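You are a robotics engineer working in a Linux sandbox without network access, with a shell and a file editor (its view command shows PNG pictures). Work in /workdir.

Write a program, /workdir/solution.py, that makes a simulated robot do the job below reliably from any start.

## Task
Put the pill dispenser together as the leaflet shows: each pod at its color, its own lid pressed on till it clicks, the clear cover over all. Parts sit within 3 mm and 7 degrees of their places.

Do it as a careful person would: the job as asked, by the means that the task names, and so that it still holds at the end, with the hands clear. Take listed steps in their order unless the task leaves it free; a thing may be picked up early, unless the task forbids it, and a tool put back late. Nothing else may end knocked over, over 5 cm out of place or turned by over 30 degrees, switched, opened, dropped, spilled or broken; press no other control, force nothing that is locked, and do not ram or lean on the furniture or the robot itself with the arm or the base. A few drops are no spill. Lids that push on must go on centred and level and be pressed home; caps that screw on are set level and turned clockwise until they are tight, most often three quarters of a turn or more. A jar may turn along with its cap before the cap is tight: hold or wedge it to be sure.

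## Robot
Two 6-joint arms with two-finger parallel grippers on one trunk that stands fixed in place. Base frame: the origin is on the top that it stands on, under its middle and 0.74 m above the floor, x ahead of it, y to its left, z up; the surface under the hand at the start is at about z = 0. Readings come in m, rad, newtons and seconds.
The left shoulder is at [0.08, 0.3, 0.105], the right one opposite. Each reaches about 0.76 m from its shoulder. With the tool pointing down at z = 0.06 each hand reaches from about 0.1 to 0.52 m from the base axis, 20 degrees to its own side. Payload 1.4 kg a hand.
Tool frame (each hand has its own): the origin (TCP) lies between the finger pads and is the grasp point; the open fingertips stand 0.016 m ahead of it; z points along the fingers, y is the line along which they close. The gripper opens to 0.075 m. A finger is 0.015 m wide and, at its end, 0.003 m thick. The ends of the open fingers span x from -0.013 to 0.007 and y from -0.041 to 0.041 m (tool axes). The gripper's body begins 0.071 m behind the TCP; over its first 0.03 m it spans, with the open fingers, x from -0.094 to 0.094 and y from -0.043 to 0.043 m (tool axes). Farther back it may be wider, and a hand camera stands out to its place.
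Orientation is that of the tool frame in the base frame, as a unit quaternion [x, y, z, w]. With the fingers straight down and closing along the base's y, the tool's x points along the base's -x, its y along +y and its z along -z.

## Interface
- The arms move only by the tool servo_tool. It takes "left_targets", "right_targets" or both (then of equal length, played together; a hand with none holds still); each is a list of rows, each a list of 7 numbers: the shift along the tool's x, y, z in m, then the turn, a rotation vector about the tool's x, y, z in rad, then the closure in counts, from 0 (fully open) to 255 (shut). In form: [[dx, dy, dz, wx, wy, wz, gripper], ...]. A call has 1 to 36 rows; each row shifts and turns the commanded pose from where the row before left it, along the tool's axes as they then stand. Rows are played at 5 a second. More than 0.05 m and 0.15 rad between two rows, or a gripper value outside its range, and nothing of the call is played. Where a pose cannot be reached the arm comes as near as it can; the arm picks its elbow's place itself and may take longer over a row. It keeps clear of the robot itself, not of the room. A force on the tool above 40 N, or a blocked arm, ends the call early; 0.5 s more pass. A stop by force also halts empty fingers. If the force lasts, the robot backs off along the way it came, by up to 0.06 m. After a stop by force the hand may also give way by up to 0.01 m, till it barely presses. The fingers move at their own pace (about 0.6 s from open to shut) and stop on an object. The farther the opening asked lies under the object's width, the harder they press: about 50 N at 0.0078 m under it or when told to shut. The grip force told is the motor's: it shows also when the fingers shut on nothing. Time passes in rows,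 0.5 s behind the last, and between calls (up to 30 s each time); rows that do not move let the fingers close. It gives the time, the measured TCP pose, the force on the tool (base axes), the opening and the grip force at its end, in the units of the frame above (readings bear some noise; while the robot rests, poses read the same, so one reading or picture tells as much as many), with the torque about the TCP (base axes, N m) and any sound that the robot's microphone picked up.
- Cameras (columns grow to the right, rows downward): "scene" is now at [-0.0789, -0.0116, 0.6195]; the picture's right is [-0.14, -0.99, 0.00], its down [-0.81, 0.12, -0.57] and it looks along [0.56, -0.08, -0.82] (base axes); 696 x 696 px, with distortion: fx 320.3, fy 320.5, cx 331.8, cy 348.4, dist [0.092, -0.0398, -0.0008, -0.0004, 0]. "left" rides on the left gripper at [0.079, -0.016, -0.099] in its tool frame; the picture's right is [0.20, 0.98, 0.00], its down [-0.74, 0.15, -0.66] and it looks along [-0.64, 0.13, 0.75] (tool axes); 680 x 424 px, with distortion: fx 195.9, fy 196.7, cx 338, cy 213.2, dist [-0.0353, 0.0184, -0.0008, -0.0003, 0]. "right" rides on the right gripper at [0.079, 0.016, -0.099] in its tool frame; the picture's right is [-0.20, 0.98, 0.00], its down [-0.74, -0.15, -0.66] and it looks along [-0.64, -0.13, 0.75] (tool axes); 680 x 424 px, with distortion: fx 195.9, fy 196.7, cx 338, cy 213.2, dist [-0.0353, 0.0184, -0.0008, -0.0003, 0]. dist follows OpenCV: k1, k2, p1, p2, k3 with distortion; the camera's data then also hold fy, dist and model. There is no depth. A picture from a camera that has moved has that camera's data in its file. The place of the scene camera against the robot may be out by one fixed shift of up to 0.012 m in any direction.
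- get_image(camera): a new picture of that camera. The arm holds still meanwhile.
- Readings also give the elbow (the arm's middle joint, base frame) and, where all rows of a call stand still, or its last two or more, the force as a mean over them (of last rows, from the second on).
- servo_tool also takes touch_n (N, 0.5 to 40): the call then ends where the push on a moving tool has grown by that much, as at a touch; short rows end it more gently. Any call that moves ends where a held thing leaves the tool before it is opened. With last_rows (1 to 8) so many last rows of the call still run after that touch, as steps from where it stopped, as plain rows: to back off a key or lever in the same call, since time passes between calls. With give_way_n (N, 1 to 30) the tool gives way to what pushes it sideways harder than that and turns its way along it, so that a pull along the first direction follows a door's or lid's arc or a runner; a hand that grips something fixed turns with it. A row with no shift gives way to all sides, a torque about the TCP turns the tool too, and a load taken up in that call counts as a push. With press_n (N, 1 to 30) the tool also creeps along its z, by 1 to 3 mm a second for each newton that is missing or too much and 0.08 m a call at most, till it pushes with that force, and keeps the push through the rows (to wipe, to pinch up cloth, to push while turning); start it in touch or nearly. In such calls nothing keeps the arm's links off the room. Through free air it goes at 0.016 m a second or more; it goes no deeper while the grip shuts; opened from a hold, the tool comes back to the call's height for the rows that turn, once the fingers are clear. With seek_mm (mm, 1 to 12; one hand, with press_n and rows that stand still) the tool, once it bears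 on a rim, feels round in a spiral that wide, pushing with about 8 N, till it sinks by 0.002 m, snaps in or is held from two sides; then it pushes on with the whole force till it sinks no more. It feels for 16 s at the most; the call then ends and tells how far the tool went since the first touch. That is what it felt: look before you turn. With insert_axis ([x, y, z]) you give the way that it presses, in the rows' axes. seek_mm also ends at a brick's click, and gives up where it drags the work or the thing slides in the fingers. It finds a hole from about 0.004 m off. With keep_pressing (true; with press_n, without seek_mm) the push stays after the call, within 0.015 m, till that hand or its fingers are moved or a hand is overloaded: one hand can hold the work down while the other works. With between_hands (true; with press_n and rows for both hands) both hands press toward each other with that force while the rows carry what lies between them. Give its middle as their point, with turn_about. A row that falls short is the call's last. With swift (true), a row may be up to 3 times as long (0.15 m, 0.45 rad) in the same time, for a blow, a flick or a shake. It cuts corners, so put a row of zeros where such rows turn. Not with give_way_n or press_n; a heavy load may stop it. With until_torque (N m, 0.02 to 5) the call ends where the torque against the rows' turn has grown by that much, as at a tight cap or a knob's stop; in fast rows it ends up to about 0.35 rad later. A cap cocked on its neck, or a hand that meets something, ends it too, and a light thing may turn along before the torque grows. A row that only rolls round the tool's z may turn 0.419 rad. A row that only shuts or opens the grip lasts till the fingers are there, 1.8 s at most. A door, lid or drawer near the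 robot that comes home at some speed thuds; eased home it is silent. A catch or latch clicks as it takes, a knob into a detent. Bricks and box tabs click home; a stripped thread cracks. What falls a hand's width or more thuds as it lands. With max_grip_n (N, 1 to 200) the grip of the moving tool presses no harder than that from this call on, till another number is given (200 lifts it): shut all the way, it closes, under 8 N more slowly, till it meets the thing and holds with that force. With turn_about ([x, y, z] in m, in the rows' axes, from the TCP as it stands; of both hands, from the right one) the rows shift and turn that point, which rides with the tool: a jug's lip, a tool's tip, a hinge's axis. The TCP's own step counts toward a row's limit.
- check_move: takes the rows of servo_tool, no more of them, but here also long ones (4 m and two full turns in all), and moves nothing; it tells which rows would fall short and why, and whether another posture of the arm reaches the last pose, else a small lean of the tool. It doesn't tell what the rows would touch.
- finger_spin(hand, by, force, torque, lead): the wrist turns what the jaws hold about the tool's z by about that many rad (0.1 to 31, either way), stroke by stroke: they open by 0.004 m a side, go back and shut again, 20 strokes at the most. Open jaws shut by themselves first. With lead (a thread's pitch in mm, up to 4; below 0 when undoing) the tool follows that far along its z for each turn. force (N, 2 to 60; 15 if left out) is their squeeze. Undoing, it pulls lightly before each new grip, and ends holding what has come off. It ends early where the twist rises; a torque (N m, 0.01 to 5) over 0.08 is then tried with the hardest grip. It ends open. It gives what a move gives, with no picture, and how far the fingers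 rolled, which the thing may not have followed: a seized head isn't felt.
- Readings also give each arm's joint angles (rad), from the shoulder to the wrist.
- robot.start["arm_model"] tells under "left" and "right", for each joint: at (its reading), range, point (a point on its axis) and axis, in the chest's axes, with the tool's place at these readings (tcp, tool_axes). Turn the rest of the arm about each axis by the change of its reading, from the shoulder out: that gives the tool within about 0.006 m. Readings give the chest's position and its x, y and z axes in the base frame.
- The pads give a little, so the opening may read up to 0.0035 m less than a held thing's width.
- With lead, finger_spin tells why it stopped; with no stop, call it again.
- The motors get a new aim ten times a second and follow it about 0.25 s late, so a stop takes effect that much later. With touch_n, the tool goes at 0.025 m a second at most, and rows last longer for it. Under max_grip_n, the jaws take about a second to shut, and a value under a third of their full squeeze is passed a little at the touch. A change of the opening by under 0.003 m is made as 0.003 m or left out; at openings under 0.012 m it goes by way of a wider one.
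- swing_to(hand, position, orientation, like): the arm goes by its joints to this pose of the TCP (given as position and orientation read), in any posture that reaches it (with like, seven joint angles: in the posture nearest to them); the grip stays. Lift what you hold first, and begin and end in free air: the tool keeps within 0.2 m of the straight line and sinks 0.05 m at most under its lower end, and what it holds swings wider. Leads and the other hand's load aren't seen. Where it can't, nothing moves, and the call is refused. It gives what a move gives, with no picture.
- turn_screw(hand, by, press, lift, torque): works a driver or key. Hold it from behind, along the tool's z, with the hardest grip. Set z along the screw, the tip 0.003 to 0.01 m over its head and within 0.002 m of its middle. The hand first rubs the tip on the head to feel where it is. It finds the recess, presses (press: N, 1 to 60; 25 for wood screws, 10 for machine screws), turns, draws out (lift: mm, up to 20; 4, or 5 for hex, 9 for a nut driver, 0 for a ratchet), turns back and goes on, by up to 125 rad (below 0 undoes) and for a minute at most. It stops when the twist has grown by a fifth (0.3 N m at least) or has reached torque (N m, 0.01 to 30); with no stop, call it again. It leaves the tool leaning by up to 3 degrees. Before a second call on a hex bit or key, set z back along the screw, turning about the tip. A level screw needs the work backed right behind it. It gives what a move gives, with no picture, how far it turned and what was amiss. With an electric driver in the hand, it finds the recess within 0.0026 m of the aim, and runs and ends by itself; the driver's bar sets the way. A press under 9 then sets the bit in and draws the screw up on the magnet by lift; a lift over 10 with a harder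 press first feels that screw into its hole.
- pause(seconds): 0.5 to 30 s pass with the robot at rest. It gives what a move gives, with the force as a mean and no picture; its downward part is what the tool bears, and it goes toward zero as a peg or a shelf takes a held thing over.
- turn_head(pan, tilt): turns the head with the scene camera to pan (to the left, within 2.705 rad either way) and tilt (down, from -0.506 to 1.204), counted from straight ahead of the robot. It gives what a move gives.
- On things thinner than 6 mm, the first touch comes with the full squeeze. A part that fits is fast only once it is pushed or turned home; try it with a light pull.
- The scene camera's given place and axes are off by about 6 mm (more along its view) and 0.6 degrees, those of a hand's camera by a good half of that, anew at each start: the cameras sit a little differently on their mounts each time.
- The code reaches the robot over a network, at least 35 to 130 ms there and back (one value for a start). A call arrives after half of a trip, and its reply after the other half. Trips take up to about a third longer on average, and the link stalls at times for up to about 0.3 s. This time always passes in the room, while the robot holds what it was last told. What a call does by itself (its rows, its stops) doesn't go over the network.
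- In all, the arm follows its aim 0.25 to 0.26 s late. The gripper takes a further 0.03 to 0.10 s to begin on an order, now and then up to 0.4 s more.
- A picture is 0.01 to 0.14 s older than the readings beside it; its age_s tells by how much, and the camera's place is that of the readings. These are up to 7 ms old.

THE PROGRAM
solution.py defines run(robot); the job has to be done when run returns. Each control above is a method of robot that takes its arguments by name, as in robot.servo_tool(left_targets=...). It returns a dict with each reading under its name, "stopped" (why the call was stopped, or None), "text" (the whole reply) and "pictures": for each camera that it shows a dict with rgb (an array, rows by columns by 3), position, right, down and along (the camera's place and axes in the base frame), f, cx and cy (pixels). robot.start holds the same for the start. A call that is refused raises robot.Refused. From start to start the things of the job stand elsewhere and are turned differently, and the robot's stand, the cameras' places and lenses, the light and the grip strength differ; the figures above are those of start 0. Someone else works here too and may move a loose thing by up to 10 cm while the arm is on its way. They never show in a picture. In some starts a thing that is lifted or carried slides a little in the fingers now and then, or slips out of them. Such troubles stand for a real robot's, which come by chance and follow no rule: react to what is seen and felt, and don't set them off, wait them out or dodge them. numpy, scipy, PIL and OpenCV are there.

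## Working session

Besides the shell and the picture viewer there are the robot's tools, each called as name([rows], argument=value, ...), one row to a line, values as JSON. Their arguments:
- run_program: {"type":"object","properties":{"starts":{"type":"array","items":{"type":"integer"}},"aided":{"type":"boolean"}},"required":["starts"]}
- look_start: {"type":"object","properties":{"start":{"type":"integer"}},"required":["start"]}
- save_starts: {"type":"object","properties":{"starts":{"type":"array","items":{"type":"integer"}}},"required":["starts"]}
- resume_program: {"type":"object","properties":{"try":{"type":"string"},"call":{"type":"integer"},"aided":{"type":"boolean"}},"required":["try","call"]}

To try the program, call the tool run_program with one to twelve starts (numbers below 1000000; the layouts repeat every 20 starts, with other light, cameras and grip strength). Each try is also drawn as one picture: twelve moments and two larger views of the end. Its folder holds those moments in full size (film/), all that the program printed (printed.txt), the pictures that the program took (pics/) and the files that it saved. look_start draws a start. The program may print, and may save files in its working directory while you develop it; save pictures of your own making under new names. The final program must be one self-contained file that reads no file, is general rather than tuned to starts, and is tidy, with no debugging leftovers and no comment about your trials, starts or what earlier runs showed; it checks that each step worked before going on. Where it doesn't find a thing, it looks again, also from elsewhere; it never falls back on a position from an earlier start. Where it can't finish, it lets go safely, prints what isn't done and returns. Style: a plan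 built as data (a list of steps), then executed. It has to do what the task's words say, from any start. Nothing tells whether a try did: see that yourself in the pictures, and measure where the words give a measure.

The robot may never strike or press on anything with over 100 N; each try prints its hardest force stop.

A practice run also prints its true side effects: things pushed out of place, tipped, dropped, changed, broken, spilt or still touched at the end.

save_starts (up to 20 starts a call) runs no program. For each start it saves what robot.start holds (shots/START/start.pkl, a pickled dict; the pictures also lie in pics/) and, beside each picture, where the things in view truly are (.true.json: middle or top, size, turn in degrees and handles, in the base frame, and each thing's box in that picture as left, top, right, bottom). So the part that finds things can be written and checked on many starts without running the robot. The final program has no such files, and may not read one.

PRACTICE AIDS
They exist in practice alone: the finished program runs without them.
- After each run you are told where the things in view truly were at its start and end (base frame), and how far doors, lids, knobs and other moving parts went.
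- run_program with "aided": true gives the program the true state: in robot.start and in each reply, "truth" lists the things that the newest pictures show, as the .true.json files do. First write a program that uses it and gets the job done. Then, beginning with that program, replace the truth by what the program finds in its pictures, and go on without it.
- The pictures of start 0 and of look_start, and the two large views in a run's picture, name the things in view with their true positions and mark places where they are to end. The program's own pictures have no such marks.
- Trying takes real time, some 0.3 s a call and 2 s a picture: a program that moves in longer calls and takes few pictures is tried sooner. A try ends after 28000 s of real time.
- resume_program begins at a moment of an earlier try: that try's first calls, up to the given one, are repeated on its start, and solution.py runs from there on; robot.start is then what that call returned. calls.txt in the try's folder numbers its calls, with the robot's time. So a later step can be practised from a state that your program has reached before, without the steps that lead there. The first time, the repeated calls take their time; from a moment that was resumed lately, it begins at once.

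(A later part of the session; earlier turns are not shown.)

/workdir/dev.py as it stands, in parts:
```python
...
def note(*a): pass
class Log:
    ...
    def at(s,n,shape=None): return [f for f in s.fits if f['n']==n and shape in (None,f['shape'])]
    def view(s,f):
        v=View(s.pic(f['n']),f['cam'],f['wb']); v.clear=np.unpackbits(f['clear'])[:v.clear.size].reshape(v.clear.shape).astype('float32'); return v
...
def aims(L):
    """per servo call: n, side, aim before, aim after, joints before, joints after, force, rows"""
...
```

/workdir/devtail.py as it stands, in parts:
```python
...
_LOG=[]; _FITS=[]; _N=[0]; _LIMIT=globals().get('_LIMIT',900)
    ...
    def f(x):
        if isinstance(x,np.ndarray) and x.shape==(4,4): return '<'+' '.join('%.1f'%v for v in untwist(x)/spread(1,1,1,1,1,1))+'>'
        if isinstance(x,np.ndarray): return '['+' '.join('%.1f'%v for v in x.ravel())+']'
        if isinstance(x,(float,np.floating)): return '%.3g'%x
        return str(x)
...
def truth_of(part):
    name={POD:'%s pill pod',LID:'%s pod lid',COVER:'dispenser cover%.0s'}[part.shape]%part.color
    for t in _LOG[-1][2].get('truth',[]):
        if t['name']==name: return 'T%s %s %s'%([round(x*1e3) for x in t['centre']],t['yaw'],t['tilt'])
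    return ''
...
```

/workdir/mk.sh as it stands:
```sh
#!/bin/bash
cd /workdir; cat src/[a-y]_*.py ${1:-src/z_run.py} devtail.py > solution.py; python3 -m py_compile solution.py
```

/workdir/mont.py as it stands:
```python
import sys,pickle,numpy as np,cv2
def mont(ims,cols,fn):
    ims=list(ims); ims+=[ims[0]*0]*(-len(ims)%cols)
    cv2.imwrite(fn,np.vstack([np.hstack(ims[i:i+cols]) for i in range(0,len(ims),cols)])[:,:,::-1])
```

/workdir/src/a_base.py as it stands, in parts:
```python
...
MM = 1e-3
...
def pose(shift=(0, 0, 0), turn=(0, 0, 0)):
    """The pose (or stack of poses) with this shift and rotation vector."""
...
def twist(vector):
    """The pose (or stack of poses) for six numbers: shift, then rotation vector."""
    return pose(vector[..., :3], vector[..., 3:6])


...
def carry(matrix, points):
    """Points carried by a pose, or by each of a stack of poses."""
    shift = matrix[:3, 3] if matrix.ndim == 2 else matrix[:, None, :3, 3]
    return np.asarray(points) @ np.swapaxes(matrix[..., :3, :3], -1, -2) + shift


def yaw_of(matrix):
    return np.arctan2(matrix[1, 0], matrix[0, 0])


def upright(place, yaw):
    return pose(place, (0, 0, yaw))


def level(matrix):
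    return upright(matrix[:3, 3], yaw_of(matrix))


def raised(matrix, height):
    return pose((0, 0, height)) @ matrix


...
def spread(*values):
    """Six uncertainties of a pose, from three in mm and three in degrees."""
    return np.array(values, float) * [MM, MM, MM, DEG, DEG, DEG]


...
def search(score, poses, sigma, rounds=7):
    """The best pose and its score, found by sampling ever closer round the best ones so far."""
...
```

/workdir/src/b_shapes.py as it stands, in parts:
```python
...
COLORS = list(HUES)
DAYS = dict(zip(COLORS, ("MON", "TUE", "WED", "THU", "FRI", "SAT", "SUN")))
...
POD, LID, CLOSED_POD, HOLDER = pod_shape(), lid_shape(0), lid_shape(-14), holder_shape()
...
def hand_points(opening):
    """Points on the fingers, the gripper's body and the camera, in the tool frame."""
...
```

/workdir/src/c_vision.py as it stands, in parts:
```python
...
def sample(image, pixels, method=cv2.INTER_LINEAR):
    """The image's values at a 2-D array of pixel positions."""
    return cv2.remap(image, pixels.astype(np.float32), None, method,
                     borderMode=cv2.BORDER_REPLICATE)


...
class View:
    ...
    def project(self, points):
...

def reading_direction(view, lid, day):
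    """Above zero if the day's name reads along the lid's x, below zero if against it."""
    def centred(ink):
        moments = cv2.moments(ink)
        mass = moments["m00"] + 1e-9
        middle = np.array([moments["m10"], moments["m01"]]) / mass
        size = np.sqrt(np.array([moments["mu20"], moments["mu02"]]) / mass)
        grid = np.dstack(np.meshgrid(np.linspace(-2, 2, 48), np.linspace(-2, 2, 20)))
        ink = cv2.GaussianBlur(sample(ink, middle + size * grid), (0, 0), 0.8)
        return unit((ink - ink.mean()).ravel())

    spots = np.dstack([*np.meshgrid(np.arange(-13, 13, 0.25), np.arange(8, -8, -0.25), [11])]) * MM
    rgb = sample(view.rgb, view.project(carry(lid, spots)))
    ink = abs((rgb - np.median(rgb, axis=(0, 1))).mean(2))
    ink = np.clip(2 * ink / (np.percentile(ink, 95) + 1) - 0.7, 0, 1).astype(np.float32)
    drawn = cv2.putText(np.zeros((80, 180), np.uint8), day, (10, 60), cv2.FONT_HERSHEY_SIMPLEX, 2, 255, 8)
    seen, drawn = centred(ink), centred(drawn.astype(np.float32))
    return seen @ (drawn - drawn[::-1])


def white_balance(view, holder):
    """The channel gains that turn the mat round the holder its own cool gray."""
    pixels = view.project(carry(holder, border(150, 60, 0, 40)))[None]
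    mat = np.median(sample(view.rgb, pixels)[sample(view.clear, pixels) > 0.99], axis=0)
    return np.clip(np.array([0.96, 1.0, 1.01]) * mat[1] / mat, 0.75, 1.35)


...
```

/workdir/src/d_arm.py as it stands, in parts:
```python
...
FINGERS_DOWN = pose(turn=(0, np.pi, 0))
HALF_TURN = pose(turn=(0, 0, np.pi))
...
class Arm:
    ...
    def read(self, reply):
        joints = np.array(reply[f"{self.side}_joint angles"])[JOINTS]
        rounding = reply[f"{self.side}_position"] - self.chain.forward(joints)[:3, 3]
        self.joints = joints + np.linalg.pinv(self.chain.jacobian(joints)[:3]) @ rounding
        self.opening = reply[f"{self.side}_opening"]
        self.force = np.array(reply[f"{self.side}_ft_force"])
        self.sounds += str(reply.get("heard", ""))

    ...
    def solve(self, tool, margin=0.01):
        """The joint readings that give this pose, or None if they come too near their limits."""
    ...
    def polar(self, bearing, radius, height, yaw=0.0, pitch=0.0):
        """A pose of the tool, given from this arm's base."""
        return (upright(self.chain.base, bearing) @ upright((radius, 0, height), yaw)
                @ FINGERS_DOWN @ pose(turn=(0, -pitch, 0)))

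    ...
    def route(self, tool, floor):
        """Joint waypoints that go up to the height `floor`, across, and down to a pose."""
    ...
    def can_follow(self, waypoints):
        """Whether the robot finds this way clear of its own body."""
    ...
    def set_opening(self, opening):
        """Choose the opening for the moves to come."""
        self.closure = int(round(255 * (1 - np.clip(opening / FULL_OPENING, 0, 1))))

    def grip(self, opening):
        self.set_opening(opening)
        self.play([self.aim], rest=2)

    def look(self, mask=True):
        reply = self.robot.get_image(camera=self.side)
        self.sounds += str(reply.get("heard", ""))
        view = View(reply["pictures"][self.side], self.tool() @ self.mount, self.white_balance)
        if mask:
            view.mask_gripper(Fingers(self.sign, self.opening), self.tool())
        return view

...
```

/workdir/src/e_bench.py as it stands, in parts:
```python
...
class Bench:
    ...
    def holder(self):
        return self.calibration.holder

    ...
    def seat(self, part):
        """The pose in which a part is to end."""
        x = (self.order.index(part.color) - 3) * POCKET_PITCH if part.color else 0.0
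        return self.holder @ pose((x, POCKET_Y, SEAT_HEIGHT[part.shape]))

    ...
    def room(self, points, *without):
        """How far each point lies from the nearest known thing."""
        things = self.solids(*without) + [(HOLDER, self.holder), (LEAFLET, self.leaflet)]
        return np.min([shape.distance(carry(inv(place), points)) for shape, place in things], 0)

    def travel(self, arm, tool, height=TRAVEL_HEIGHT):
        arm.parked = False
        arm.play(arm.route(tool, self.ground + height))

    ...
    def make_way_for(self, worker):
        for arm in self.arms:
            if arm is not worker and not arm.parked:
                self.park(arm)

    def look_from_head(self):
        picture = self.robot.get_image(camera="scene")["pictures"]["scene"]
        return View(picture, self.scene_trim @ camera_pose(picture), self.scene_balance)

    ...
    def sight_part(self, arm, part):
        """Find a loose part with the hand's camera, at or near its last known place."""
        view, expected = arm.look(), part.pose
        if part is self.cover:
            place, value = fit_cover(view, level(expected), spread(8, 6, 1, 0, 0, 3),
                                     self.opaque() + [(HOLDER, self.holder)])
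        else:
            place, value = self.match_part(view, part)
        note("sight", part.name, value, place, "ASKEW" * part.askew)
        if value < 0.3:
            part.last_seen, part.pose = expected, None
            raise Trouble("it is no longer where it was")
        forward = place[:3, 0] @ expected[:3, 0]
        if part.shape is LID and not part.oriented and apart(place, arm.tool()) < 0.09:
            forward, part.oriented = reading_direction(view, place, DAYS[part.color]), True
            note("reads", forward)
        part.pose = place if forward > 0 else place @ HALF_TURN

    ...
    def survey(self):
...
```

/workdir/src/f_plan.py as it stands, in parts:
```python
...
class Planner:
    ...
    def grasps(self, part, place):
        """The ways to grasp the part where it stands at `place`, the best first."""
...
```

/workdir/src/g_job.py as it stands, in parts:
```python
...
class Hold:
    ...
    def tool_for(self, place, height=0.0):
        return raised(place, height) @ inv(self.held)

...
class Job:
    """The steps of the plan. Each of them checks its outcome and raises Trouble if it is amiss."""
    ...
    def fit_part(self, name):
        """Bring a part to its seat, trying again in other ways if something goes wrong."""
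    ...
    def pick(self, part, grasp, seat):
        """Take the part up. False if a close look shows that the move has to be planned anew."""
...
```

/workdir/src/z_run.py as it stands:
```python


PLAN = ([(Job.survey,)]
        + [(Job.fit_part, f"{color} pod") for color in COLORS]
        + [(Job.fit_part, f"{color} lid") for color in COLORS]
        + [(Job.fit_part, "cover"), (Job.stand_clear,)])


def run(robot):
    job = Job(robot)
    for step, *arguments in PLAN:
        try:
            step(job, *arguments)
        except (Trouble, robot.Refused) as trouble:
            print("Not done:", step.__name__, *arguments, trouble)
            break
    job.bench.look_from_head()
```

View /workdir/runs/010_start7/film.png

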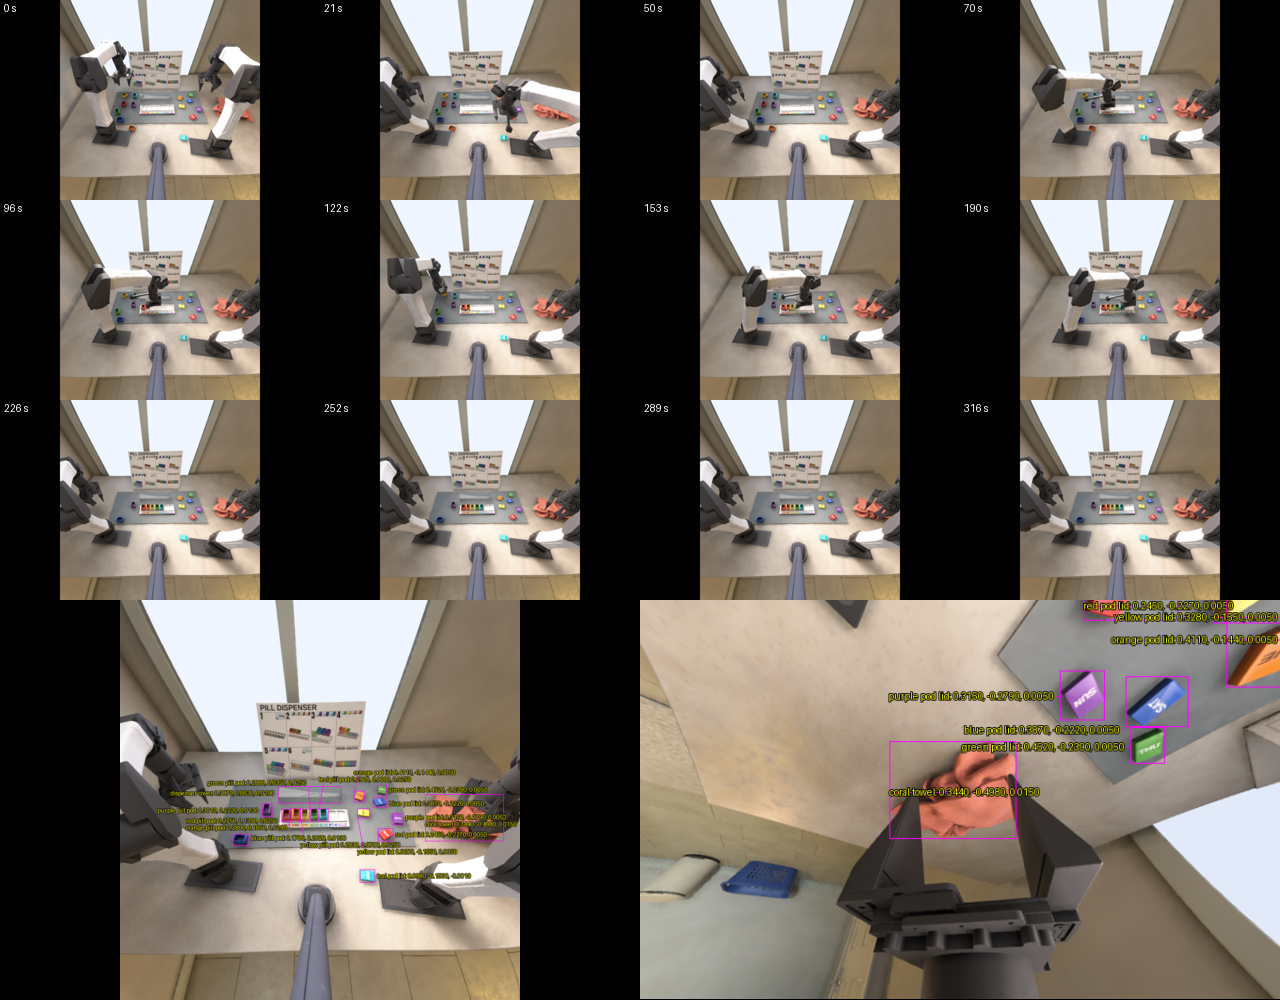

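```bash
cd /workdir && awk '/plan purple lid/,/seated\? purple lid/' runs/010_start1/notes.txt | grep -v holder | cut -c1-170 | head -50; echo; awk '/plan teal lid/,/seated\? teal lid/' runs/010_start3/notes.txt | grep -v holder | cut -c1-170 | head -20
```

```text
#388 plan purple lid right 0 0.042 0.061 0 direct
#390 sight purple lid 0.677 <281.7 -369.1 -0.1 0.0 0.0 152.7> 
#390 reads -0.00806
#391 plan purple lid right -0.15 0.042 0.061 0.15 direct
#393 sight purple lid 0.616 <279.9 -369.5 -0.3 0.0 0.0 -27.6> 
#395 sight purple lid 0.572 <280.4 -369.3 -0.5 0.0 0.0 152.3> 
#396 at grasp <0.2 -0.8 0.0 0.2 0.2 0.2> [0.1 0.3 2.5]
#397 gripped 41.2 <0.6 0.0 0.4 0.0 -0.1 -0.0>
#398 held 0.91 <-0.1 0.2 0.0 0.0 -0.2 -0.4> T[272, -368, 5] 151.0 0
#401 miss <1.9 1.6 18.2 -1.2 -0.5 0.4> T[304, -156, 56] 78.0 1
#403 miss <0.2 -1.5 13.9 0.4 0.1 0.9> T[302, -153, 52] 79.0 0
#405 miss <-1.0 0.4 12.7 -0.0 0.1 1.0> T[304, -153, 51] 79.0 0
#406 press 2 [-0.8 -1.0 3.2] [-2.8 -4.4 21.4] 
#407 press 8 [-0.6 -2.7 -0.2] [-5.6 -8.3 30.3] 
#408 REPLY servo_tool stopped in row 3 (right hand): the force on the tool passed its limit at 44 N (the readings are from after the stop); the commanded pose is now the 
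#408 TROUBLE purple lid stopped in row 3 (right hand): the force on the tool passed its limit at 44 N (the readings are from after the stop); the commanded pose is now th
#410 set down 0 11.1
#414 plan purple lid right 0 0.042 0.061 0 direct
#416 sight purple lid 0.554 <211.1 -211.9 0.8 0.0 0.0 80.8> 
#418 sight purple lid 0.516 <211.2 -211.9 0.6 0.0 0.0 80.6> 
#419 at grasp <1.0 1.5 -1.4 -1.4 0.6 0.5> [-0.3 0.5 2.1]
#420 gripped 41.2 <-0.9 0.0 -0.9 0.0 0.5 0.0>
#421 held 0.597 <0.1 -0.2 0.0 0.0 0.1 0.4> T[199, -212, 5] 79.0 1
#424 miss <1.2 -6.1 19.0 -1.7 -0.2 -0.6> T[298, -152, 56] 77.0 0
#426 miss <1.2 -0.5 11.5 -1.4 -0.7 -0.7> T[304, -153, 49] 77.0 1
#428 miss <0.5 -0.1 12.5 -1.1 -1.0 -0.7> T[304, -153, 50] 77.0 0
#429 press 2 [3.6 -1.0 5.1] [0.3 2.4 22.7] 
#430 miss <2.7 -1.0 6.5 -0.9 -1.3 -0.3> T[303, -154, 44] 77.0 2
#433 miss <0.4 2.1 12.6 -0.6 -1.1 -0.4> T[307, -153, 50] 77.0 2
#435 miss <0.2 1.2 12.2 -0.9 -1.7 -0.2> T[306, -153, 50] 77.0 2
#436 press 2 [1.9 0.3 1.7] [1.8 1.5 12.8] 
#437 REPLY servo_tool None snap []
#437 press 8 [4.2 -0.4 -1.1] [1.7 5.2 22.4] snap
#441 seated? purple lid 0.89 <0.3 0.4 1.0 0.4 1.0 0.3> T[304, -154, 39] 78.0 0

#290 plan teal lid right 0 0.042 0.061 0 direct
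#292 sight teal lid 0.753 <195.4 -228.7 1.3 -16.8 -3.8 152.0> ASKEW
#292 reads -0.0816
#293 plan teal lid right 0 0.042 0.061 0 <226.5 -298.0 -1.9 0.0 0.0 -57.8>
#295 sight teal lid 0.795 <196.0 -230.9 -0.6 -30.3 6.3 148.2> ASKEW
#297 sight teal lid 0.527 <196.4 -231.2 -1.1 -31.9 8.1 147.0> ASKEW
#298 at grasp <-0.1 -0.1 -0.7 0.1 -0.0 -0.8> [0.5 -0.6 1.6]
#299 gripped 41.8 <-0.5 0.0 -0.2 0.0 -24.5 -0.0>
#300 held 0.868 <-0.3 0.4 -0.2 -0.0 -0.1 -0.6> T[209, -224, 3] -27.0 15
#304 set down -4 12.9
#308 plan teal lid right 0 0.042 0.061 0 direct
#310 sight teal lid 0.615 <228.2 -297.8 0.9 0.0 0.0 122.7> 
#312 sight teal lid 0.615 <228.3 -298.7 1.4 0.0 0.0 122.7> 
#313 at grasp <-0.2 0.9 -0.9 0.0 -0.4 0.2> [-0.3 0.6 1.8]
#314 gripped 41.1 <0.0 -0.0 -0.8 0.0 -0.5 0.0>
#315 held 0.701 <0.2 -0.1 -0.0 -0.0 0.1 -0.3> T[245, -291, 3] -56.0 0
#317 REPLY servo_tool stopped in row 4 (right hand): the held thing left the tool; the commanded pose is now the measured one None []
#317 TROUBLE teal lid stopped in row 4 (right hand): the held thing left the tool; the commanded pose is now the measured one
#323 plan teal lid right 0 0.042 0.061 0 direct
#325 sight teal lid 0.593 <240.6 -296.4 -0.4 0.0 0.0 122.4> 
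```

```bash
cd /workdir && awk '/plan teal pod/,/seated\? teal pod/' runs/010_start2/notes.txt | grep -v holder | cut -c1-130 | head -90; awk '/plan purple pod/,/seated\? purple pod/' runs/010_start2/notes.txt | grep -v holder | cut -c1-130 | head -18
```

```text
#113 plan teal pod left 0.16 0.042 0.061 0.16 direct
#115 sight teal pod 0.858 <425.5 139.4 -5.7 0.0 0.0 41.8> 
#117 sight teal pod 0.834 <424.8 139.0 -4.8 0.0 0.0 42.1> 
#118 at grasp <-0.5 0.1 -2.1 -0.1 0.3 0.8> [0.3 -0.3 1.2]
#119 gripped 41 <0.0 0.0 -1.2 -0.0 -0.3 0.0>
#120 held 0.821 <-0.7 -0.4 -0.2 -0.0 -0.1 0.0> T[423, 136, 13] -138.0 0
#123 miss <-0.2 0.5 33.7 1.3 -1.1 0.7> T[332, -102, 57] 103.0 1
#125 miss <-4.1 1.3 8.9 0.2 1.1 0.3> T[332, -99, 33] 103.0 1
#127 miss <3.4 3.1 13.8 0.4 0.0 0.3> T[336, -105, 37] 103.0 0
#129 miss <-3.4 -0.7 9.2 -0.2 1.3 0.1> T[331, -100, 33] 103.0 1
#131 miss <2.4 0.7 17.1 0.5 -0.4 0.1> T[333, -105, 41] 103.0 1
#133 miss <-2.3 -1.3 8.6 0.0 1.2 0.0> T[330, -101, 32] 103.0 1
#135 miss <4.5 0.9 16.6 0.4 -0.2 0.0> T[334, -107, 40] 103.0 0
#137 miss <-4.3 -2.2 8.9 -0.2 1.3 0.0> T[329, -99, 33] 103.0 1
#139 miss <3.2 0.4 16.4 0.8 -0.3 0.0> T[333, -106, 40] 103.0 0
#139 TROUBLE teal pod it does not go onto its seat
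#143 set down -8 7.2
#148 plan teal pod right 0 0.042 0.061 0 direct
#150 sight teal pod 0.578 <171.2 -159.2 -7.9 0.0 0.0 98.4> 
#151 plan teal pod right 0 0.042 0.061 0 direct
#153 sight teal pod 0.804 <171.8 -158.6 -9.3 0.0 0.0 98.1> 
#155 sight teal pod 0.775 <171.4 -158.9 -8.2 0.0 0.0 98.3> 
#156 at grasp <0.2 0.1 -0.1 -0.2 0.0 0.6> [-0.8 0.3 1.2]
#157 gripped 41 <0.1 -0.0 0.1 0.0 0.1 0.0>
#158 held 0.829 <-0.7 0.0 -0.2 0.0 0.1 0.2> T[169, -157, 7] 98.0 0
#161 miss <1.1 -1.5 35.4 0.2 -0.1 -0.7> T[330, -103, 59] 102.0 0
#163 miss <2.8 1.4 13.5 -0.2 -0.1 -0.4> T[333, -104, 38] 102.0 0
#165 miss <0.4 0.2 13.0 -0.2 -0.2 0.0> T[332, -102, 37] 103.0 0
#166 press 2 [1.5 -0.2 0.4] [1.7 3.0 10.5] 
#170 seated? teal pod 0.99 <0.0 -0.3 -0.7 -0.7 -0.3 0.7> T[331, -102, 25] 103.0 0
#191 plan purple pod right 0.16 0.042 0.061 0.16 direct
#193 sight purple pod 0.808 <320.7 119.5 -0.1 0.0 0.0 104.3> 
#195 sight purple pod 0.829 <320.7 118.9 -1.2 0.0 0.0 104.2> 
#196 at grasp <3.4 2.0 3.6 -0.4 0.9 -0.6> [5.0 8.5 1.1]
#197 gripped 41.3 <-0.3 0.0 0.1 0.0 -0.1 -0.0>
#198 held 0.321 <-0.6 0.8 -0.1 -0.0 -0.1 0.3> T[319, 123, 17] -75.0 1
#198 TROUBLE purple pod it does not show in the fingers as it should
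#202 set down -8 10.6
#206 plan purple pod right 0 0.042 0.061 0 direct
#208 sight purple pod 0.849 <205.6 89.7 -1.0 0.0 0.0 105.2> 
#210 sight purple pod 0.837 <206.1 89.1 -0.6 0.0 0.0 105.3> 
#211 at grasp <0.1 0.4 -1.3 -0.3 -0.1 -0.5> [-0.2 -1.4 1.2]
#212 gripped 41.3 <0.3 0.0 -0.5 -0.0 0.0 -0.0>
#213 held 0.896 <0.2 -0.1 -0.0 -0.0 -0.2 0.0> T[204, 89, 13] -75.0 0
#216 miss <0.0 -2.6 35.4 -0.5 -0.4 -0.5> T[344, -171, 60] -78.0 0
#218 miss <1.8 0.8 12.5 0.5 -0.3 -0.1> T[348, -172, 38] -78.0 1
#220 miss <0.4 0.4 12.7 0.0 0.1 0.3> T[347, -170, 38] -78.0 1
#221 press 2 [2.1 -0.9 4.9] [0.5 3.4 21.7] 
```

```bash
cd /workdir && cat > h1.py <<'EOF'
exec(open('dev.py').read())
L=Log('010_start2')
for d in aims(L):
    if 118<=d['n']<=140:
        a=d['arm']; f=a.chain.forward
        print(d['n'],d['s'],len(d['k'][d['s']+'_targets']),'daim',((d['a1']-d['a0'])*1e3).round(0),'err',((d['q1']-d['a1'])*1e3).round(0),'dP',((f(d['a1'])-f(d['a0']))[:3,3]*1e3).round(1),'eP',((f(d['q1'])-f(d['a1']))[:3,3]*1e3).round(1),d['F'],d['a1'].round(2) if d['n'] in(124,126) else '')
print(a.chain.limits.T, a.chain.base)
EOF
python3 h1.py
```

```text
118 left 5 daim [  1.  23.  63. -85.   0.   6.] err [ -1.  -0.  -5.  10.  -4. -14.] dP [  0.9  -0.7 -24.4] eP [-1.4  0.5  1.4] [ 0.3 -0.3  1.2] 
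119 left 3 daim [ 0.  0. -0.  0.  0.  0.] err [-0.  1. -4.  5. -5. -9.] dP [ 0. -0. -0.] eP [-0.8 -0.2  0.5] [-5.6  2.5  0.2] 
121 left 3 daim [ -0. -15. -59.  77.  -5.  -8.] err [ -2.   8.   3. -11.   0.  -1.] dP [-0.9 -0.2 20.5] eP [ 1.5  0.2 -3.7] [ 1.2 -1.7 -2.4] 
122 left 23 daim [  604.   512. -1006.   398.  -193. -1468.] err [  0. -10.  23. -16.   8.  11.] dP [ -91.2 -237.2   29.7] eP [ 0.9  0.2 -1. ] [ 1.8 -3.   2.1] 
124 left 9 daim [ -2.   1.  86. -65.  -8.  -2.] err [-0. -7. 28. -8. 12.  4.] dP [  0.4  -0.8 -21.5] eP [-0.   3.4 -3.3] [ 6.  -6.5  0.6] [ 0.99  1.04  0.53  1.43  1.51 -0.36]
126 left 8 daim [  4.  44. -93.  49.   1.   4.] err [-3.  2.  2. -8.  7. -0.] dP [-0.4 -3.2  1.9] eP [ 3.2  0.2 -1.2] [ 1.9 -1.4  0.6] [ 0.99  1.08  0.44  1.48  1.51 -0.36]
128 left 8 daim [  3. -51. 101. -51.   0.   3.] err [-3. 10. -0.  7.  7. -3.] dP [-2.8  2.  -0.7] eP [ 1.2  3.4 -4.5] [ 5.3 -6.8  0.7] 
130 left 8 daim [  1.  44. -92.  48.   0.   1.] err [ -3. -33.  62. -39.   7.  -4.] dP [ 1.  -2.4  1.7] eP [2.3 1.4 0.5] [-2.5  4.2 -0.5] 
132 left 8 daim [ -0. -37.  81. -44.  -0.  -0.] err [-2.  7.  4.  3.  6. -4.] dP [-1.   1.6 -2.3] eP [ 0.8  2.7 -4. ] [ 5.8 -6.9  1.6] 
134 left 8 daim [ -1.  37. -79.  43.  -0.  -1.] err [ -2.   7. -15.  -2.   7.  -3.] dP [ 1.3 -1.5  2. ] eP [ 3.1 -1.2  0.4] [-2.5  6.3 -0.7] 
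136 left 8 daim [ -1. -54. 114. -59.  -0.  -1.] err [-2. 10. -2. 11.  7. -2.] dP [-1.4  3.1 -2.1] eP [ 0.5  3.6 -3.9] [ 5.5 -7.6  0.5] 
138 left 9 daim [  -1.   57. -118.   61.   -0.   -1.] err [  0. -20.  38. -26.   9.  -2.] dP [ 2.2 -2.8  1.9] eP [1.4 0.1 0.5] [-4.6  5.7 -2.2] 
140 left 11 daim [ 337. -465.  881. -426.   46.  333.] err [ -1.  -1.   3.   6.  -7. -12.] dP [-173.3    2.7  -12.8] eP [-0.9  1.9 -0.1] [-0.1 -1.3  1.7] 
[[-2.58 -1.54  0.03 -1.54  0.03 -2.06]
 [ 3.02  2.06  3.05  1.54  3.11  2.06]] [0.06 0.3  0.  ]
```

```bash
cd /workdir && cat > st.py <<'EOF'
import re,glob,sys,numpy as np,collections
np.set_printoptions(suppress=True,linewidth=200,precision=2)
def nums(s): return np.array([float(x) for x in s.split()])
def parse(pat):
    out=[]
    for f in sorted(glob.glob(f'/workdir/runs/{pat}/notes.txt')):
        cur=None
        for l in open(f):
            w=l.split()
            if len(w)<2: continue
            if w[1]=='plan':
                m=re.match(r'#(\d+) plan (.*) (left|right) (\S+) ',l)
                cur=dict(run=f.split('/')[-2],n=int(m[1]),name=m[2],side=m[3],pitch=float(m[4]),looks=0,land=0,press=[],tr=[],seat=None); out.append(cur)
            elif cur is None: continue
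            elif w[1]=='miss': cur['looks']+=1
            elif w[1]=='press':
                if float(w[2])<3: cur['land']+=1
                cur['press'].append(l)
            elif w[1]=='TROUBLE': cur['tr'].append(l.strip())
            elif w[1]=='seated?': cur['seat']=l.strip()
    return out
if __name__=='__main__':
    D=[d for d in parse(sys.argv[1]) if d['looks']]
    for kind in ('pod','lid','cover'):
        for side in ('left','right'):
            x=[d for d in D if d['name'].endswith(kind) and d['side']==side]
            if x: print(kind,side,len(x),'looks %.1f'%np.mean([d['looks'] for d in x]),'landings',sorted(collections.Counter(d['land'] for d in x).items()))
    for d in parse(sys.argv[1]):
        for t in d['tr']: print(d['run'],t[:130])
EOF
python3 st.py '010*' | grep -v "out of reach"; grep -h "seated?" runs/010*/notes.txt | python3 -c "
import sys,re,numpy as np
np.set_printoptions(suppress=True,linewidth=200,precision=2)
R={}
for l in sys.stdin:
    m=re.search(r'(pod|lid|cover) (\S+) <(.*)>',l); R.setdefault(m[1],[]).append([float(m[2])]+[float(x) for x in m[3].split()])
for k,v in R.items():
    v=np.array(v); print(k,len(v)); print(np.percentile(v,[0,5,50,95,100],axis=0))
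"
```

```text
pod left 35 looks 3.9 landings [(0, 1), (1, 33), (2, 1)]
pod right 6 looks 3.8 landings [(1, 5), (2, 1)]
lid right 36 looks 3.4 landings [(1, 34), (2, 2)]
cover left 1 looks 4.0 landings [(1, 1)]
cover right 4 looks 3.5 landings [(1, 4)]
010_start1 #408 TROUBLE purple lid stopped in row 3 (right hand): the force on the tool passed its limit at 44 N (the readings are from after
010_start2 #139 TROUBLE teal pod it does not go onto its seat
010_start2 #198 TROUBLE purple pod it does not show in the fingers as it should
010_start3 #317 TROUBLE teal lid stopped in row 4 (right hand): the held thing left the tool; the commanded pose is now the measured one
pod 40
[[ 0.74 -4.   -0.7  -2.1  -1.2  -4.6  -1.4 ]
 [ 0.86 -1.52 -0.7  -1.31 -1.1  -0.53 -0.91]
 [ 0.98 -0.6  -0.1   0.05 -0.4   0.7  -0.2 ]
 [ 1.    1.21  0.7   1.29  0.94  1.6   0.9 ]
 [ 1.    2.4   1.4   5.1   2.5  14.    1.4 ]]
lid 35
[[ 0.82 -0.5  -0.9  -0.5  -1.5  -2.4  -0.2 ]
 [ 0.91 -0.4  -0.9   0.04 -1.03 -2.03 -0.2 ]
 [ 1.    0.2   0.    1.    0.    1.8   0.1 ]
 [ 1.    0.73  0.5   1.8   1.3   3.33  0.79]
 [ 1.    0.9   0.5   2.3   1.6   4.6   1.2 ]]
cover 5
[[ 0.43 -3.6   1.   -5.5  -1.4  -2.9  -0.8 ]
 [ 0.44 -3.16  1.06 -5.34 -1.16 -2.64 -0.8 ]
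 [ 0.53 -0.8   1.3  -4.1   0.   -1.   -0.7 ]
 [ 0.6   3.54  1.92 -2.26  0.28  1.54  0.12]
 [ 0.6   3.6   2.   -2.2   0.3   2.    0.3 ]]
```

```bash
cd /workdir && python3 - <<'EOF'
from st import *
for d in parse('010*'):
    if d['seat']:
        m=re.search(r'<(.*)>',d['seat']); v=nums(m[1])
        if d['name'].endswith('pod') and (abs(v[0])>2 or abs(v[2])>2 or abs(v[4])>2.5): print(d['run'],d['seat'],d['press'][-1].strip())
print()
for kind in ('pod','lid','cover'):
    print(kind)
    for d in parse('010*'):
        if d['seat'] and d['name'].endswith(kind):
            s=''
            for p in d['press']:
                m=re.search(r'press (\S+) \[(.*?)\] \[(.*?)\] ?(\w*)',p); a,f=nums(m[2]),nums(m[3])
                s+=' %s:z%.1f/%.0fN%s'%(m[1],a[2],f[2],'*' if m[4] else '')
            print(s,end=' |')
    print()
EOF
```

```text
010_start0 #161 seated? blue pod 0.787 <2.4 0.7 -2.1 2.5 -1.2 1.4> T[345, -112, 32] -86.0 0 #157 press 8 [-0.8 -0.3 -1.3] [3.5 -2.3 10.9]
010_start3 #163 seated? blue pod 0.888 <-4.0 0.2 3.0 -0.5 14.0 -0.1> T[329, -187, 27] 87.0 18 #159 press 2 [0.9 -0.6 3.4] [0.5 -1.2 18.5]
010_start7 #67 seated? orange pod 0.736 <1.4 -0.1 5.1 -1.2 -4.6 0.6> T[280, 103, 29] -82.0 17 #63 press 2 [-3.1 -1.1 4.2] [2.1 -3.8 22.3]

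pod
 2:z-0.3/7N 8:z-1.2/18N | 2:z1.2/10N | 2:z-0.7/7N 8:z-1.8/12N | 2:z-0.3/8N 8:z-1.4/14N | 2:z-0.3/6N 8:z-1.7/13N | 2:z0.3/4N 8:z-1.3/11N | 2:z4.2/20N | 2:z-0.1/4N 8:z-1.4/17N | 2:z0.1/5N 8:z-0.7/17N | 2:z0.4/2N 8:z-1.3/12N | 2:z-0.4/7N 8:z-1.6/14N | 2:z0.0/7N 8:z-1.2/13N | 2:z-0.2/0N 8:z-1.6/10N | 2:z-1.0/4N 8:z-2.5/7N 14:z-3.6/15N | 2:z-0.4/4N 8:z-1.8/18N | 2:z0.1/7N 8:z-0.9/18N | 2:z-1.1/5N 8:z-1.9/14N | 2:z-0.0/6N 8:z-1.2/12N | 2:z0.4/10N | 2:z1.2/16N | 2:z4.9/22N 2:z-0.1/6N 8:z-1.2/21N | 2:z-0.2/8N 8:z-1.4/17N | 2:z-0.5/6N 8:z-1.9/14N | 2:z0.9/-2N 8:z-1.6/11N | 2:z-0.5/3N 8:z-1.9/8N 14:z-3.1/14N | 2:z-0.0/4N 8:z-1.2/9N | 2:z3.4/18N | 2:z0.2/12N | 2:z0.3/5N 8:z-1.0/20N | 2:z-0.6/8N 8:z-1.7/18N | 2:z-0.1/5N 8:z-1.6/16N | 2:z-0.0/9N | 2:z0.7/7N 8:z-0.7/10N | 2:z0.1/6N 8:z-1.3/12N | 2:z-0.6/5N 8:z-2.0/11N | 2:z-0.9/6N 8:z-2.2/22N | 2:z4.2/22N | 2:z-0.7/10N | 2:z5.2/21N 2:z-1.0/7N 8:z-2.0/15N | 2:z0.2/9N |
lid
 2:z2.3/6N 8:z1.3/10N 14:z-1.0/18N* | 2:z7.2/17N 2:z3.0/12N 8:z1.3/19N* | 2:z3.0/12N 8:z0.8/18N* | 2:z2.4/13N 8:z0.7/20N* | 2:z1.1/12N 8:z-0.6/18N* | 2:z1.9/9N 8:z-0.5/18N* | 2:z1.4/14N 8:z-0.9/23N* | 2:z2.0/9N 8:z-0.1/11N* | 2:z2.3/10N 8:z0.5/17N* | 2:z3.0/14N 8:z0.9/22N* | 2:z3.5/15N 8:z0.9/23N* | 2:z1.9/14N 8:z-0.1/23N* | 2:z0.8/13N* | 2:z5.1/23N 2:z1.7/13N 8:z-1.1/22N* | 2:z1.4/8N 8:z-0.5/15N* | 2:z2.3/12N 8:z0.2/18N* | 2:z2.1/14N* | 2:z2.5/15N* | 2:z1.9/12N 8:z-0.4/23N* | 2:z2.3/14N* | 2:z2.0/14N* | 2:z2.3/11N 8:z0.1/19N* | 2:z2.5/12N* | 2:z2.3/13N* | 2:z2.9/16N* | 2:z1.7/12N* | 2:z1.0/10N 8:z-1.1/23N* | 2:z1.2/16N* | 2:z1.3/6N 8:z-0.1/13N 14:z-2.0/17N* | 2:z2.7/12N 8:z0.5/16N* | 2:z3.2/11N 8:z0.7/17N* | 2:z0.6/9N 8:z-1.1/17N* | 2:z1.9/11N 8:z-0.1/20N* | 2:z1.6/13N 8:z-0.3/20N* | 2:z1.4/9N* |
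cover
 2:z-0.3/7N 8:z-1.8/18N | 2:z-0.4/3N 8:z-2.8/16N | 2:z-0.0/10N | 2:z-0.4/3N 8:z-2.7/18N | 2:z-1.6/4N 8:z-3.4/12N |
```

```bash
cd /workdir && cat > r1.py <<'EOF'
exec(open('dev.py').read())
import re
data=[]
for run in sorted(glob.glob('runs/'+sys.argv[1])):
    name=run.split('/')[1]; L=Log(name); txt=open(run+'/notes.txt').read().split('\n')
    pend=[]
    for l in txt:
        m=re.match(r'#(\d+) sight (\w+) lid (\S+) <(.*)>',l)
        if m: pend.append((int(m[1]),m[2],twist(spread(*map(float,m[4].split())))))
        m=re.match(r'#(\d+) held .* T\[.*\] (\S+) ',l)
        if m:
            for n,c,T in pend:
                v=L.view(L.at(n)[0])
                if np.cos(yaw_of(T)-np.radians(float(m[2])))<0: T=T@HALF_TURN
                spots = np.dstack([*np.meshgrid(np.arange(-15, 15, 0.25)+.125, np.arange(12, -12, -0.25)-.125, [11])]) * MM
                data.append((name,n,c,sample(v.rgb, v.project(carry(T, spots)),cv2.INTER_CUBIC)))
            pend=[]
pickle.dump(data,open(sys.argv[2],'wb')); print(len(data))
rows=[]
for c in COLORS:
    x=[d[3] for d in data if d[2]==c][:12]; x+=[x[0]*0]*(12-len(x)); rows.append(np.hstack(x))
cv2.imwrite('v/tops.png',np.clip(np.vstack(rows),0,255).astype('uint8')[...,::-1])
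EOF
python3 r1.py '010*' tops.pkl
```

```text
113
```

View /workdir/v/tops.png

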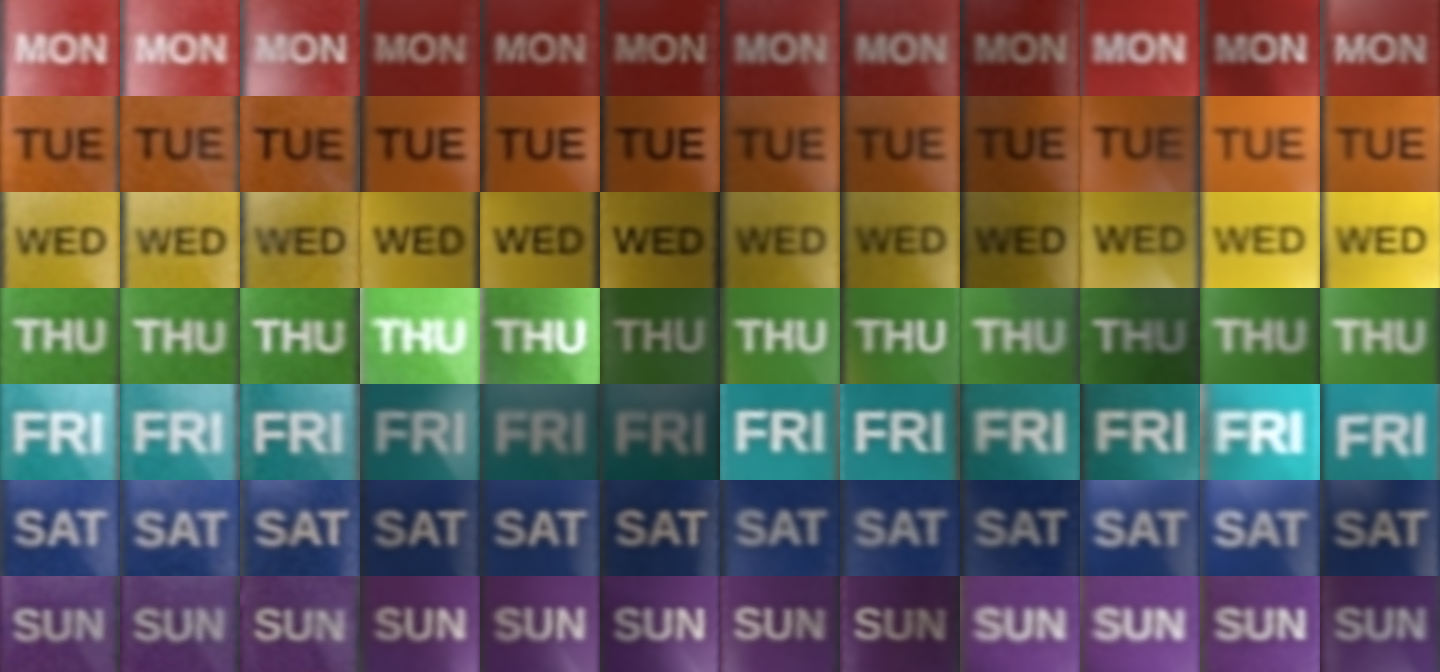

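```bash
cd /workdir && cat > r2.py <<'EOF'
exec(open('dev.py').read())
data=pickle.load(open('tops.pkl','rb'))
def hp(x): return x-cv2.GaussianBlur(x,(0,0),5)
def rd(rgb,day,font,th,blur):
    g=hp(np.log(np.maximum(rgb,0).mean(2)+10))
    drawn=cv2.putText(np.zeros((100,220),np.uint8),day,(15,70),font,2,255,th)
    x,y,w,h=cv2.boundingRect(drawn)
    best=[0,0]
    for H in range(28,44,3):
      for W in (88,91,94):
        t=hp(cv2.GaussianBlur(np.pad(cv2.resize(drawn[y:y+h,x:x+w],(W,H),interpolation=cv2.INTER_AREA),5).astype('float32'),(0,0),blur))
        for k,tt in enumerate((t,t[::-1,::-1])):
            best[k]=max(best[k],abs(cv2.matchTemplate(g,tt.copy(),cv2.TM_CCOEFF_NORMED)).max())
    return best
print(cv2.__version__)
for font in (0,2):
  for th in (5,8):
    print(font,th,end=': ')
    for c in COLORS:
        r=np.array([rd(d[3],DAYS[c],font,th,2) for d in data if d[2]==c]); m=r[:,0]-r[:,1]
        print(DAYS[c],'%.2f %.2f/%.2f'%(r[:,0].min(),m.min(),np.median(m)),end=' | ')
    print()
EOF
python3 r2.py
```

```text
4.12.0
0 5: MON 0.77 0.21/0.22 | TUE 0.90 0.50/0.53 | WED 0.84 0.31/0.46 | THU 0.77 0.24/0.26 | FRI 0.71 0.35/0.40 | SAT 0.83 0.44/0.45 | SUN 0.84 0.42/0.43 | 
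0 8: MON 0.82 0.19/0.21 | TUE 0.90 0.47/0.49 | WED 0.85 0.31/0.47 | THU 0.83 0.26/0.28 | FRI 0.80 0.38/0.44 | SAT 0.89 0.45/0.46 | SUN 0.88 0.43/0.44 | 
2 5: MON 0.80 0.17/0.19 | TUE 0.90 0.46/0.49 | WED 0.88 0.40/0.54 | THU 0.83 0.25/0.28 | FRI 0.81 0.39/0.42 | SAT 0.85 0.45/0.46 | SUN 0.87 0.41/0.42 | 
2 8: MON 0.84 0.16/0.18 | TUE 0.89 0.44/0.46 | WED 0.87 0.38/0.52 | THU 0.87 0.27/0.29 | FRI 0.86 0.40/0.42 | SAT 0.90 0.47/0.47 | SUN 0.90 0.42/0.43 | 
```

```bash
cd /workdir && python3 - <<'EOF'
import re
s=open('src/c_vision.py').read()
a=s.index('def reading_direction'); b=s.index('def white_balance')
s=s[:a]+'''def lettering(view, lid, day):
    """How well the lid's top shows the day's name along its x, and against it (each to 1)."""
    def detail(image):
        return image - cv2.GaussianBlur(image, (0, 0), 5)

    spots = np.dstack(np.meshgrid(np.arange(-15, 15, 0.25), np.arange(12, -12, -0.25), [11])) * MM
    top = detail(np.log(sample(view.gray, view.project(carry(lid, spots))) + 10))
    drawn = cv2.putText(np.zeros((100, 220), np.uint8), day, (15, 70), cv2.FONT_HERSHEY_SIMPLEX,
                        2, 255, 8)
    x, y, width, height = cv2.boundingRect(drawn)
    drawn, likeness = drawn[y:y + height, x:x + width].astype(np.float32), []
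    for size in product((88, 91, 94), range(28, 44, 3)):
        name = np.pad(cv2.resize(drawn, size, interpolation=cv2.INTER_AREA), 5)
        name = detail(cv2.GaussianBlur(name, (0, 0), 2))
        likeness.append([abs(cv2.matchTemplate(top, way, cv2.TM_CCOEFF_NORMED)).max()
                         for way in (name, cv2.flip(name, -1))])
    return np.max(likeness, axis=0)


'''+s[b:]
open('src/c_vision.py','w').write(s)
s=open('src/e_bench.py').read()
s=s.replace('''            forward, part.oriented = reading_direction(view, place, DAYS[part.color]), True
            note("reads", forward)
''','''            along, against = lettering(view, place, DAYS[part.color])
            note("reads", along, against)
            if max(along, against) > 0.65:
                forward, part.oriented = along - against, True
''')
open('src/e_bench.py','w').write(s)
EOF
python3 -c "
import json;print(json.load(open('/workdir/shots/1/pics/000_scene.true.json'))['things'][1])"
cat > exp4.py <<'EOF'
_LIMIT=500
def run(robot):
    job=Job(robot); job.survey(); b=job.bench
    rng=np.random.default_rng(int(abs(b.holder[0,3])*1e6))
    for n in ('red pod','orange pod'): job.fit_part(n)
    todo=[p for p in b.parts if not p.seated and p is not b.cover]
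    for i,part in enumerate(todo):
        try:
            if part.pose is None: continue
            flip = part.color in ('green','teal','blue') or part.name=='yellow lid'
            part.oriented=True
            for _ in range(3):
                gs=job.planner.grasps(part,level(part.pose))
                if flip: gs=sorted(gs,key=lambda g:g.cost-2*abs(g.pitch)*(part.shape is LID or part.color=='blue')+.3*rng.random())
                for g in gs:
                    b.make_way_for(g.arm)
                    if g.arm.can_follow(g.arm.route(level(part.pose)@g.tool,b.ground+.1)): break
                if job.pick(part,g,None): break
            h=job.hold; arm=h.arm
            for k in range(3000):
                if flip:
                    pt=b.holder@pose((-arm.sign*rng.uniform(.03,.3),rng.uniform(-.14,.03),0))
                    ang=np.sign(g.pitch+1e-3)*(1.57+abs(g.pitch)+.15*(part.shape is LID))
                    T=upright(pt[:3,3]+(0,0,.115),rng.uniform(-3.14,3.14))@FINGERS_DOWN@pose(turn=(0,-g.pitch+ang,0))
                    if b.room(pt[None,:3,3]).min()<.04-k*1e-5: continue
                    if b.room(carry(T,hand_points(.06))).min()<.015 or carry(T,hand_points(.06))[:,2].min()<b.ground+.02: continue
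                else:
                    if part.name in('red lid','orange lid'): P=b.seat(part)@pose((*rng.normal(size=2)*.008,.025),(0,0,rng.normal()*.3+np.pi*rng.integers(2)))
                    else: P=b.holder@pose((rng.uniform(-.02,.14),rng.uniform(-.05,.05),.06),(0,0,rng.uniform(-3,3)))
                    T=h.tool_for(P)
                if arm.solve(T,.05) is not None and arm.solve(raised(T,.03),.05) is not None and arm.can_follow(arm.route(T,b.ground+.14)): break
            b.travel(arm,T,.14 if flip else .1); arm.grip(.07); job.hold=None
            part.pose=upright(T[:3,3]*(1,1,0),0)
            b.travel(arm,arm.polar(-arm.sign*.2,.25,.15),.15)
        except Exception as e:
            note('EXC',part.name,repr(e)); job.hold=None
    b.make_way_for(None); b.look_from_head(); note('HEAD',b.holder)
    tr={t['name']:t for t in _LOG[-1][2]['truth']}
    views=[('head',None,b.look_from_head(),_LOG[-1][2]['truth'])]
    for part in todo:
        t=tr.get({POD:'%s pill pod',LID:'%s pod lid'}[part.shape]%part.color)
        if not t: continue
        c=np.array(t['centre']); arm=b.arms[int(c[1]<0)]; b.make_way_for(arm); d=c-arm.chain.base; arm.trim=np.eye(4)
        y=rng.uniform(-1,1)
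        for hh in (.065,.045):
          try:
            arm.set_opening(.061)
            b.travel(arm,arm.polar(np.arctan2(d[1],d[0]),max(norm(d[:2]),.16),c[2]+hh,y),.1 if hh>.05 else 0)
            views.append((part.name,hh,arm.look(),_LOG[-1][2]['truth']))
          except Trouble as e: note('EXC',e)
    _pk.dump((b.holder,[(a,h,dict(n=v.n,cam=v.camera,wb=v.wb,clear=np.packbits(v.clear>0)),t) for a,h,v,t in views]),open('views.pkl','wb'))
EOF
./mk.sh exp4.py && echo ok
```

```text
{'name': 'orange pill pod', 'centre': [0.229, 0.126, 0.011], 'size': [0.03, 0.042, 0.028], 'yaw': -133.0, 'tilt': 9, 'foot_top_z': [-0.006, 0.029], 'box': [231, 363, 261, 392]}
ok
```

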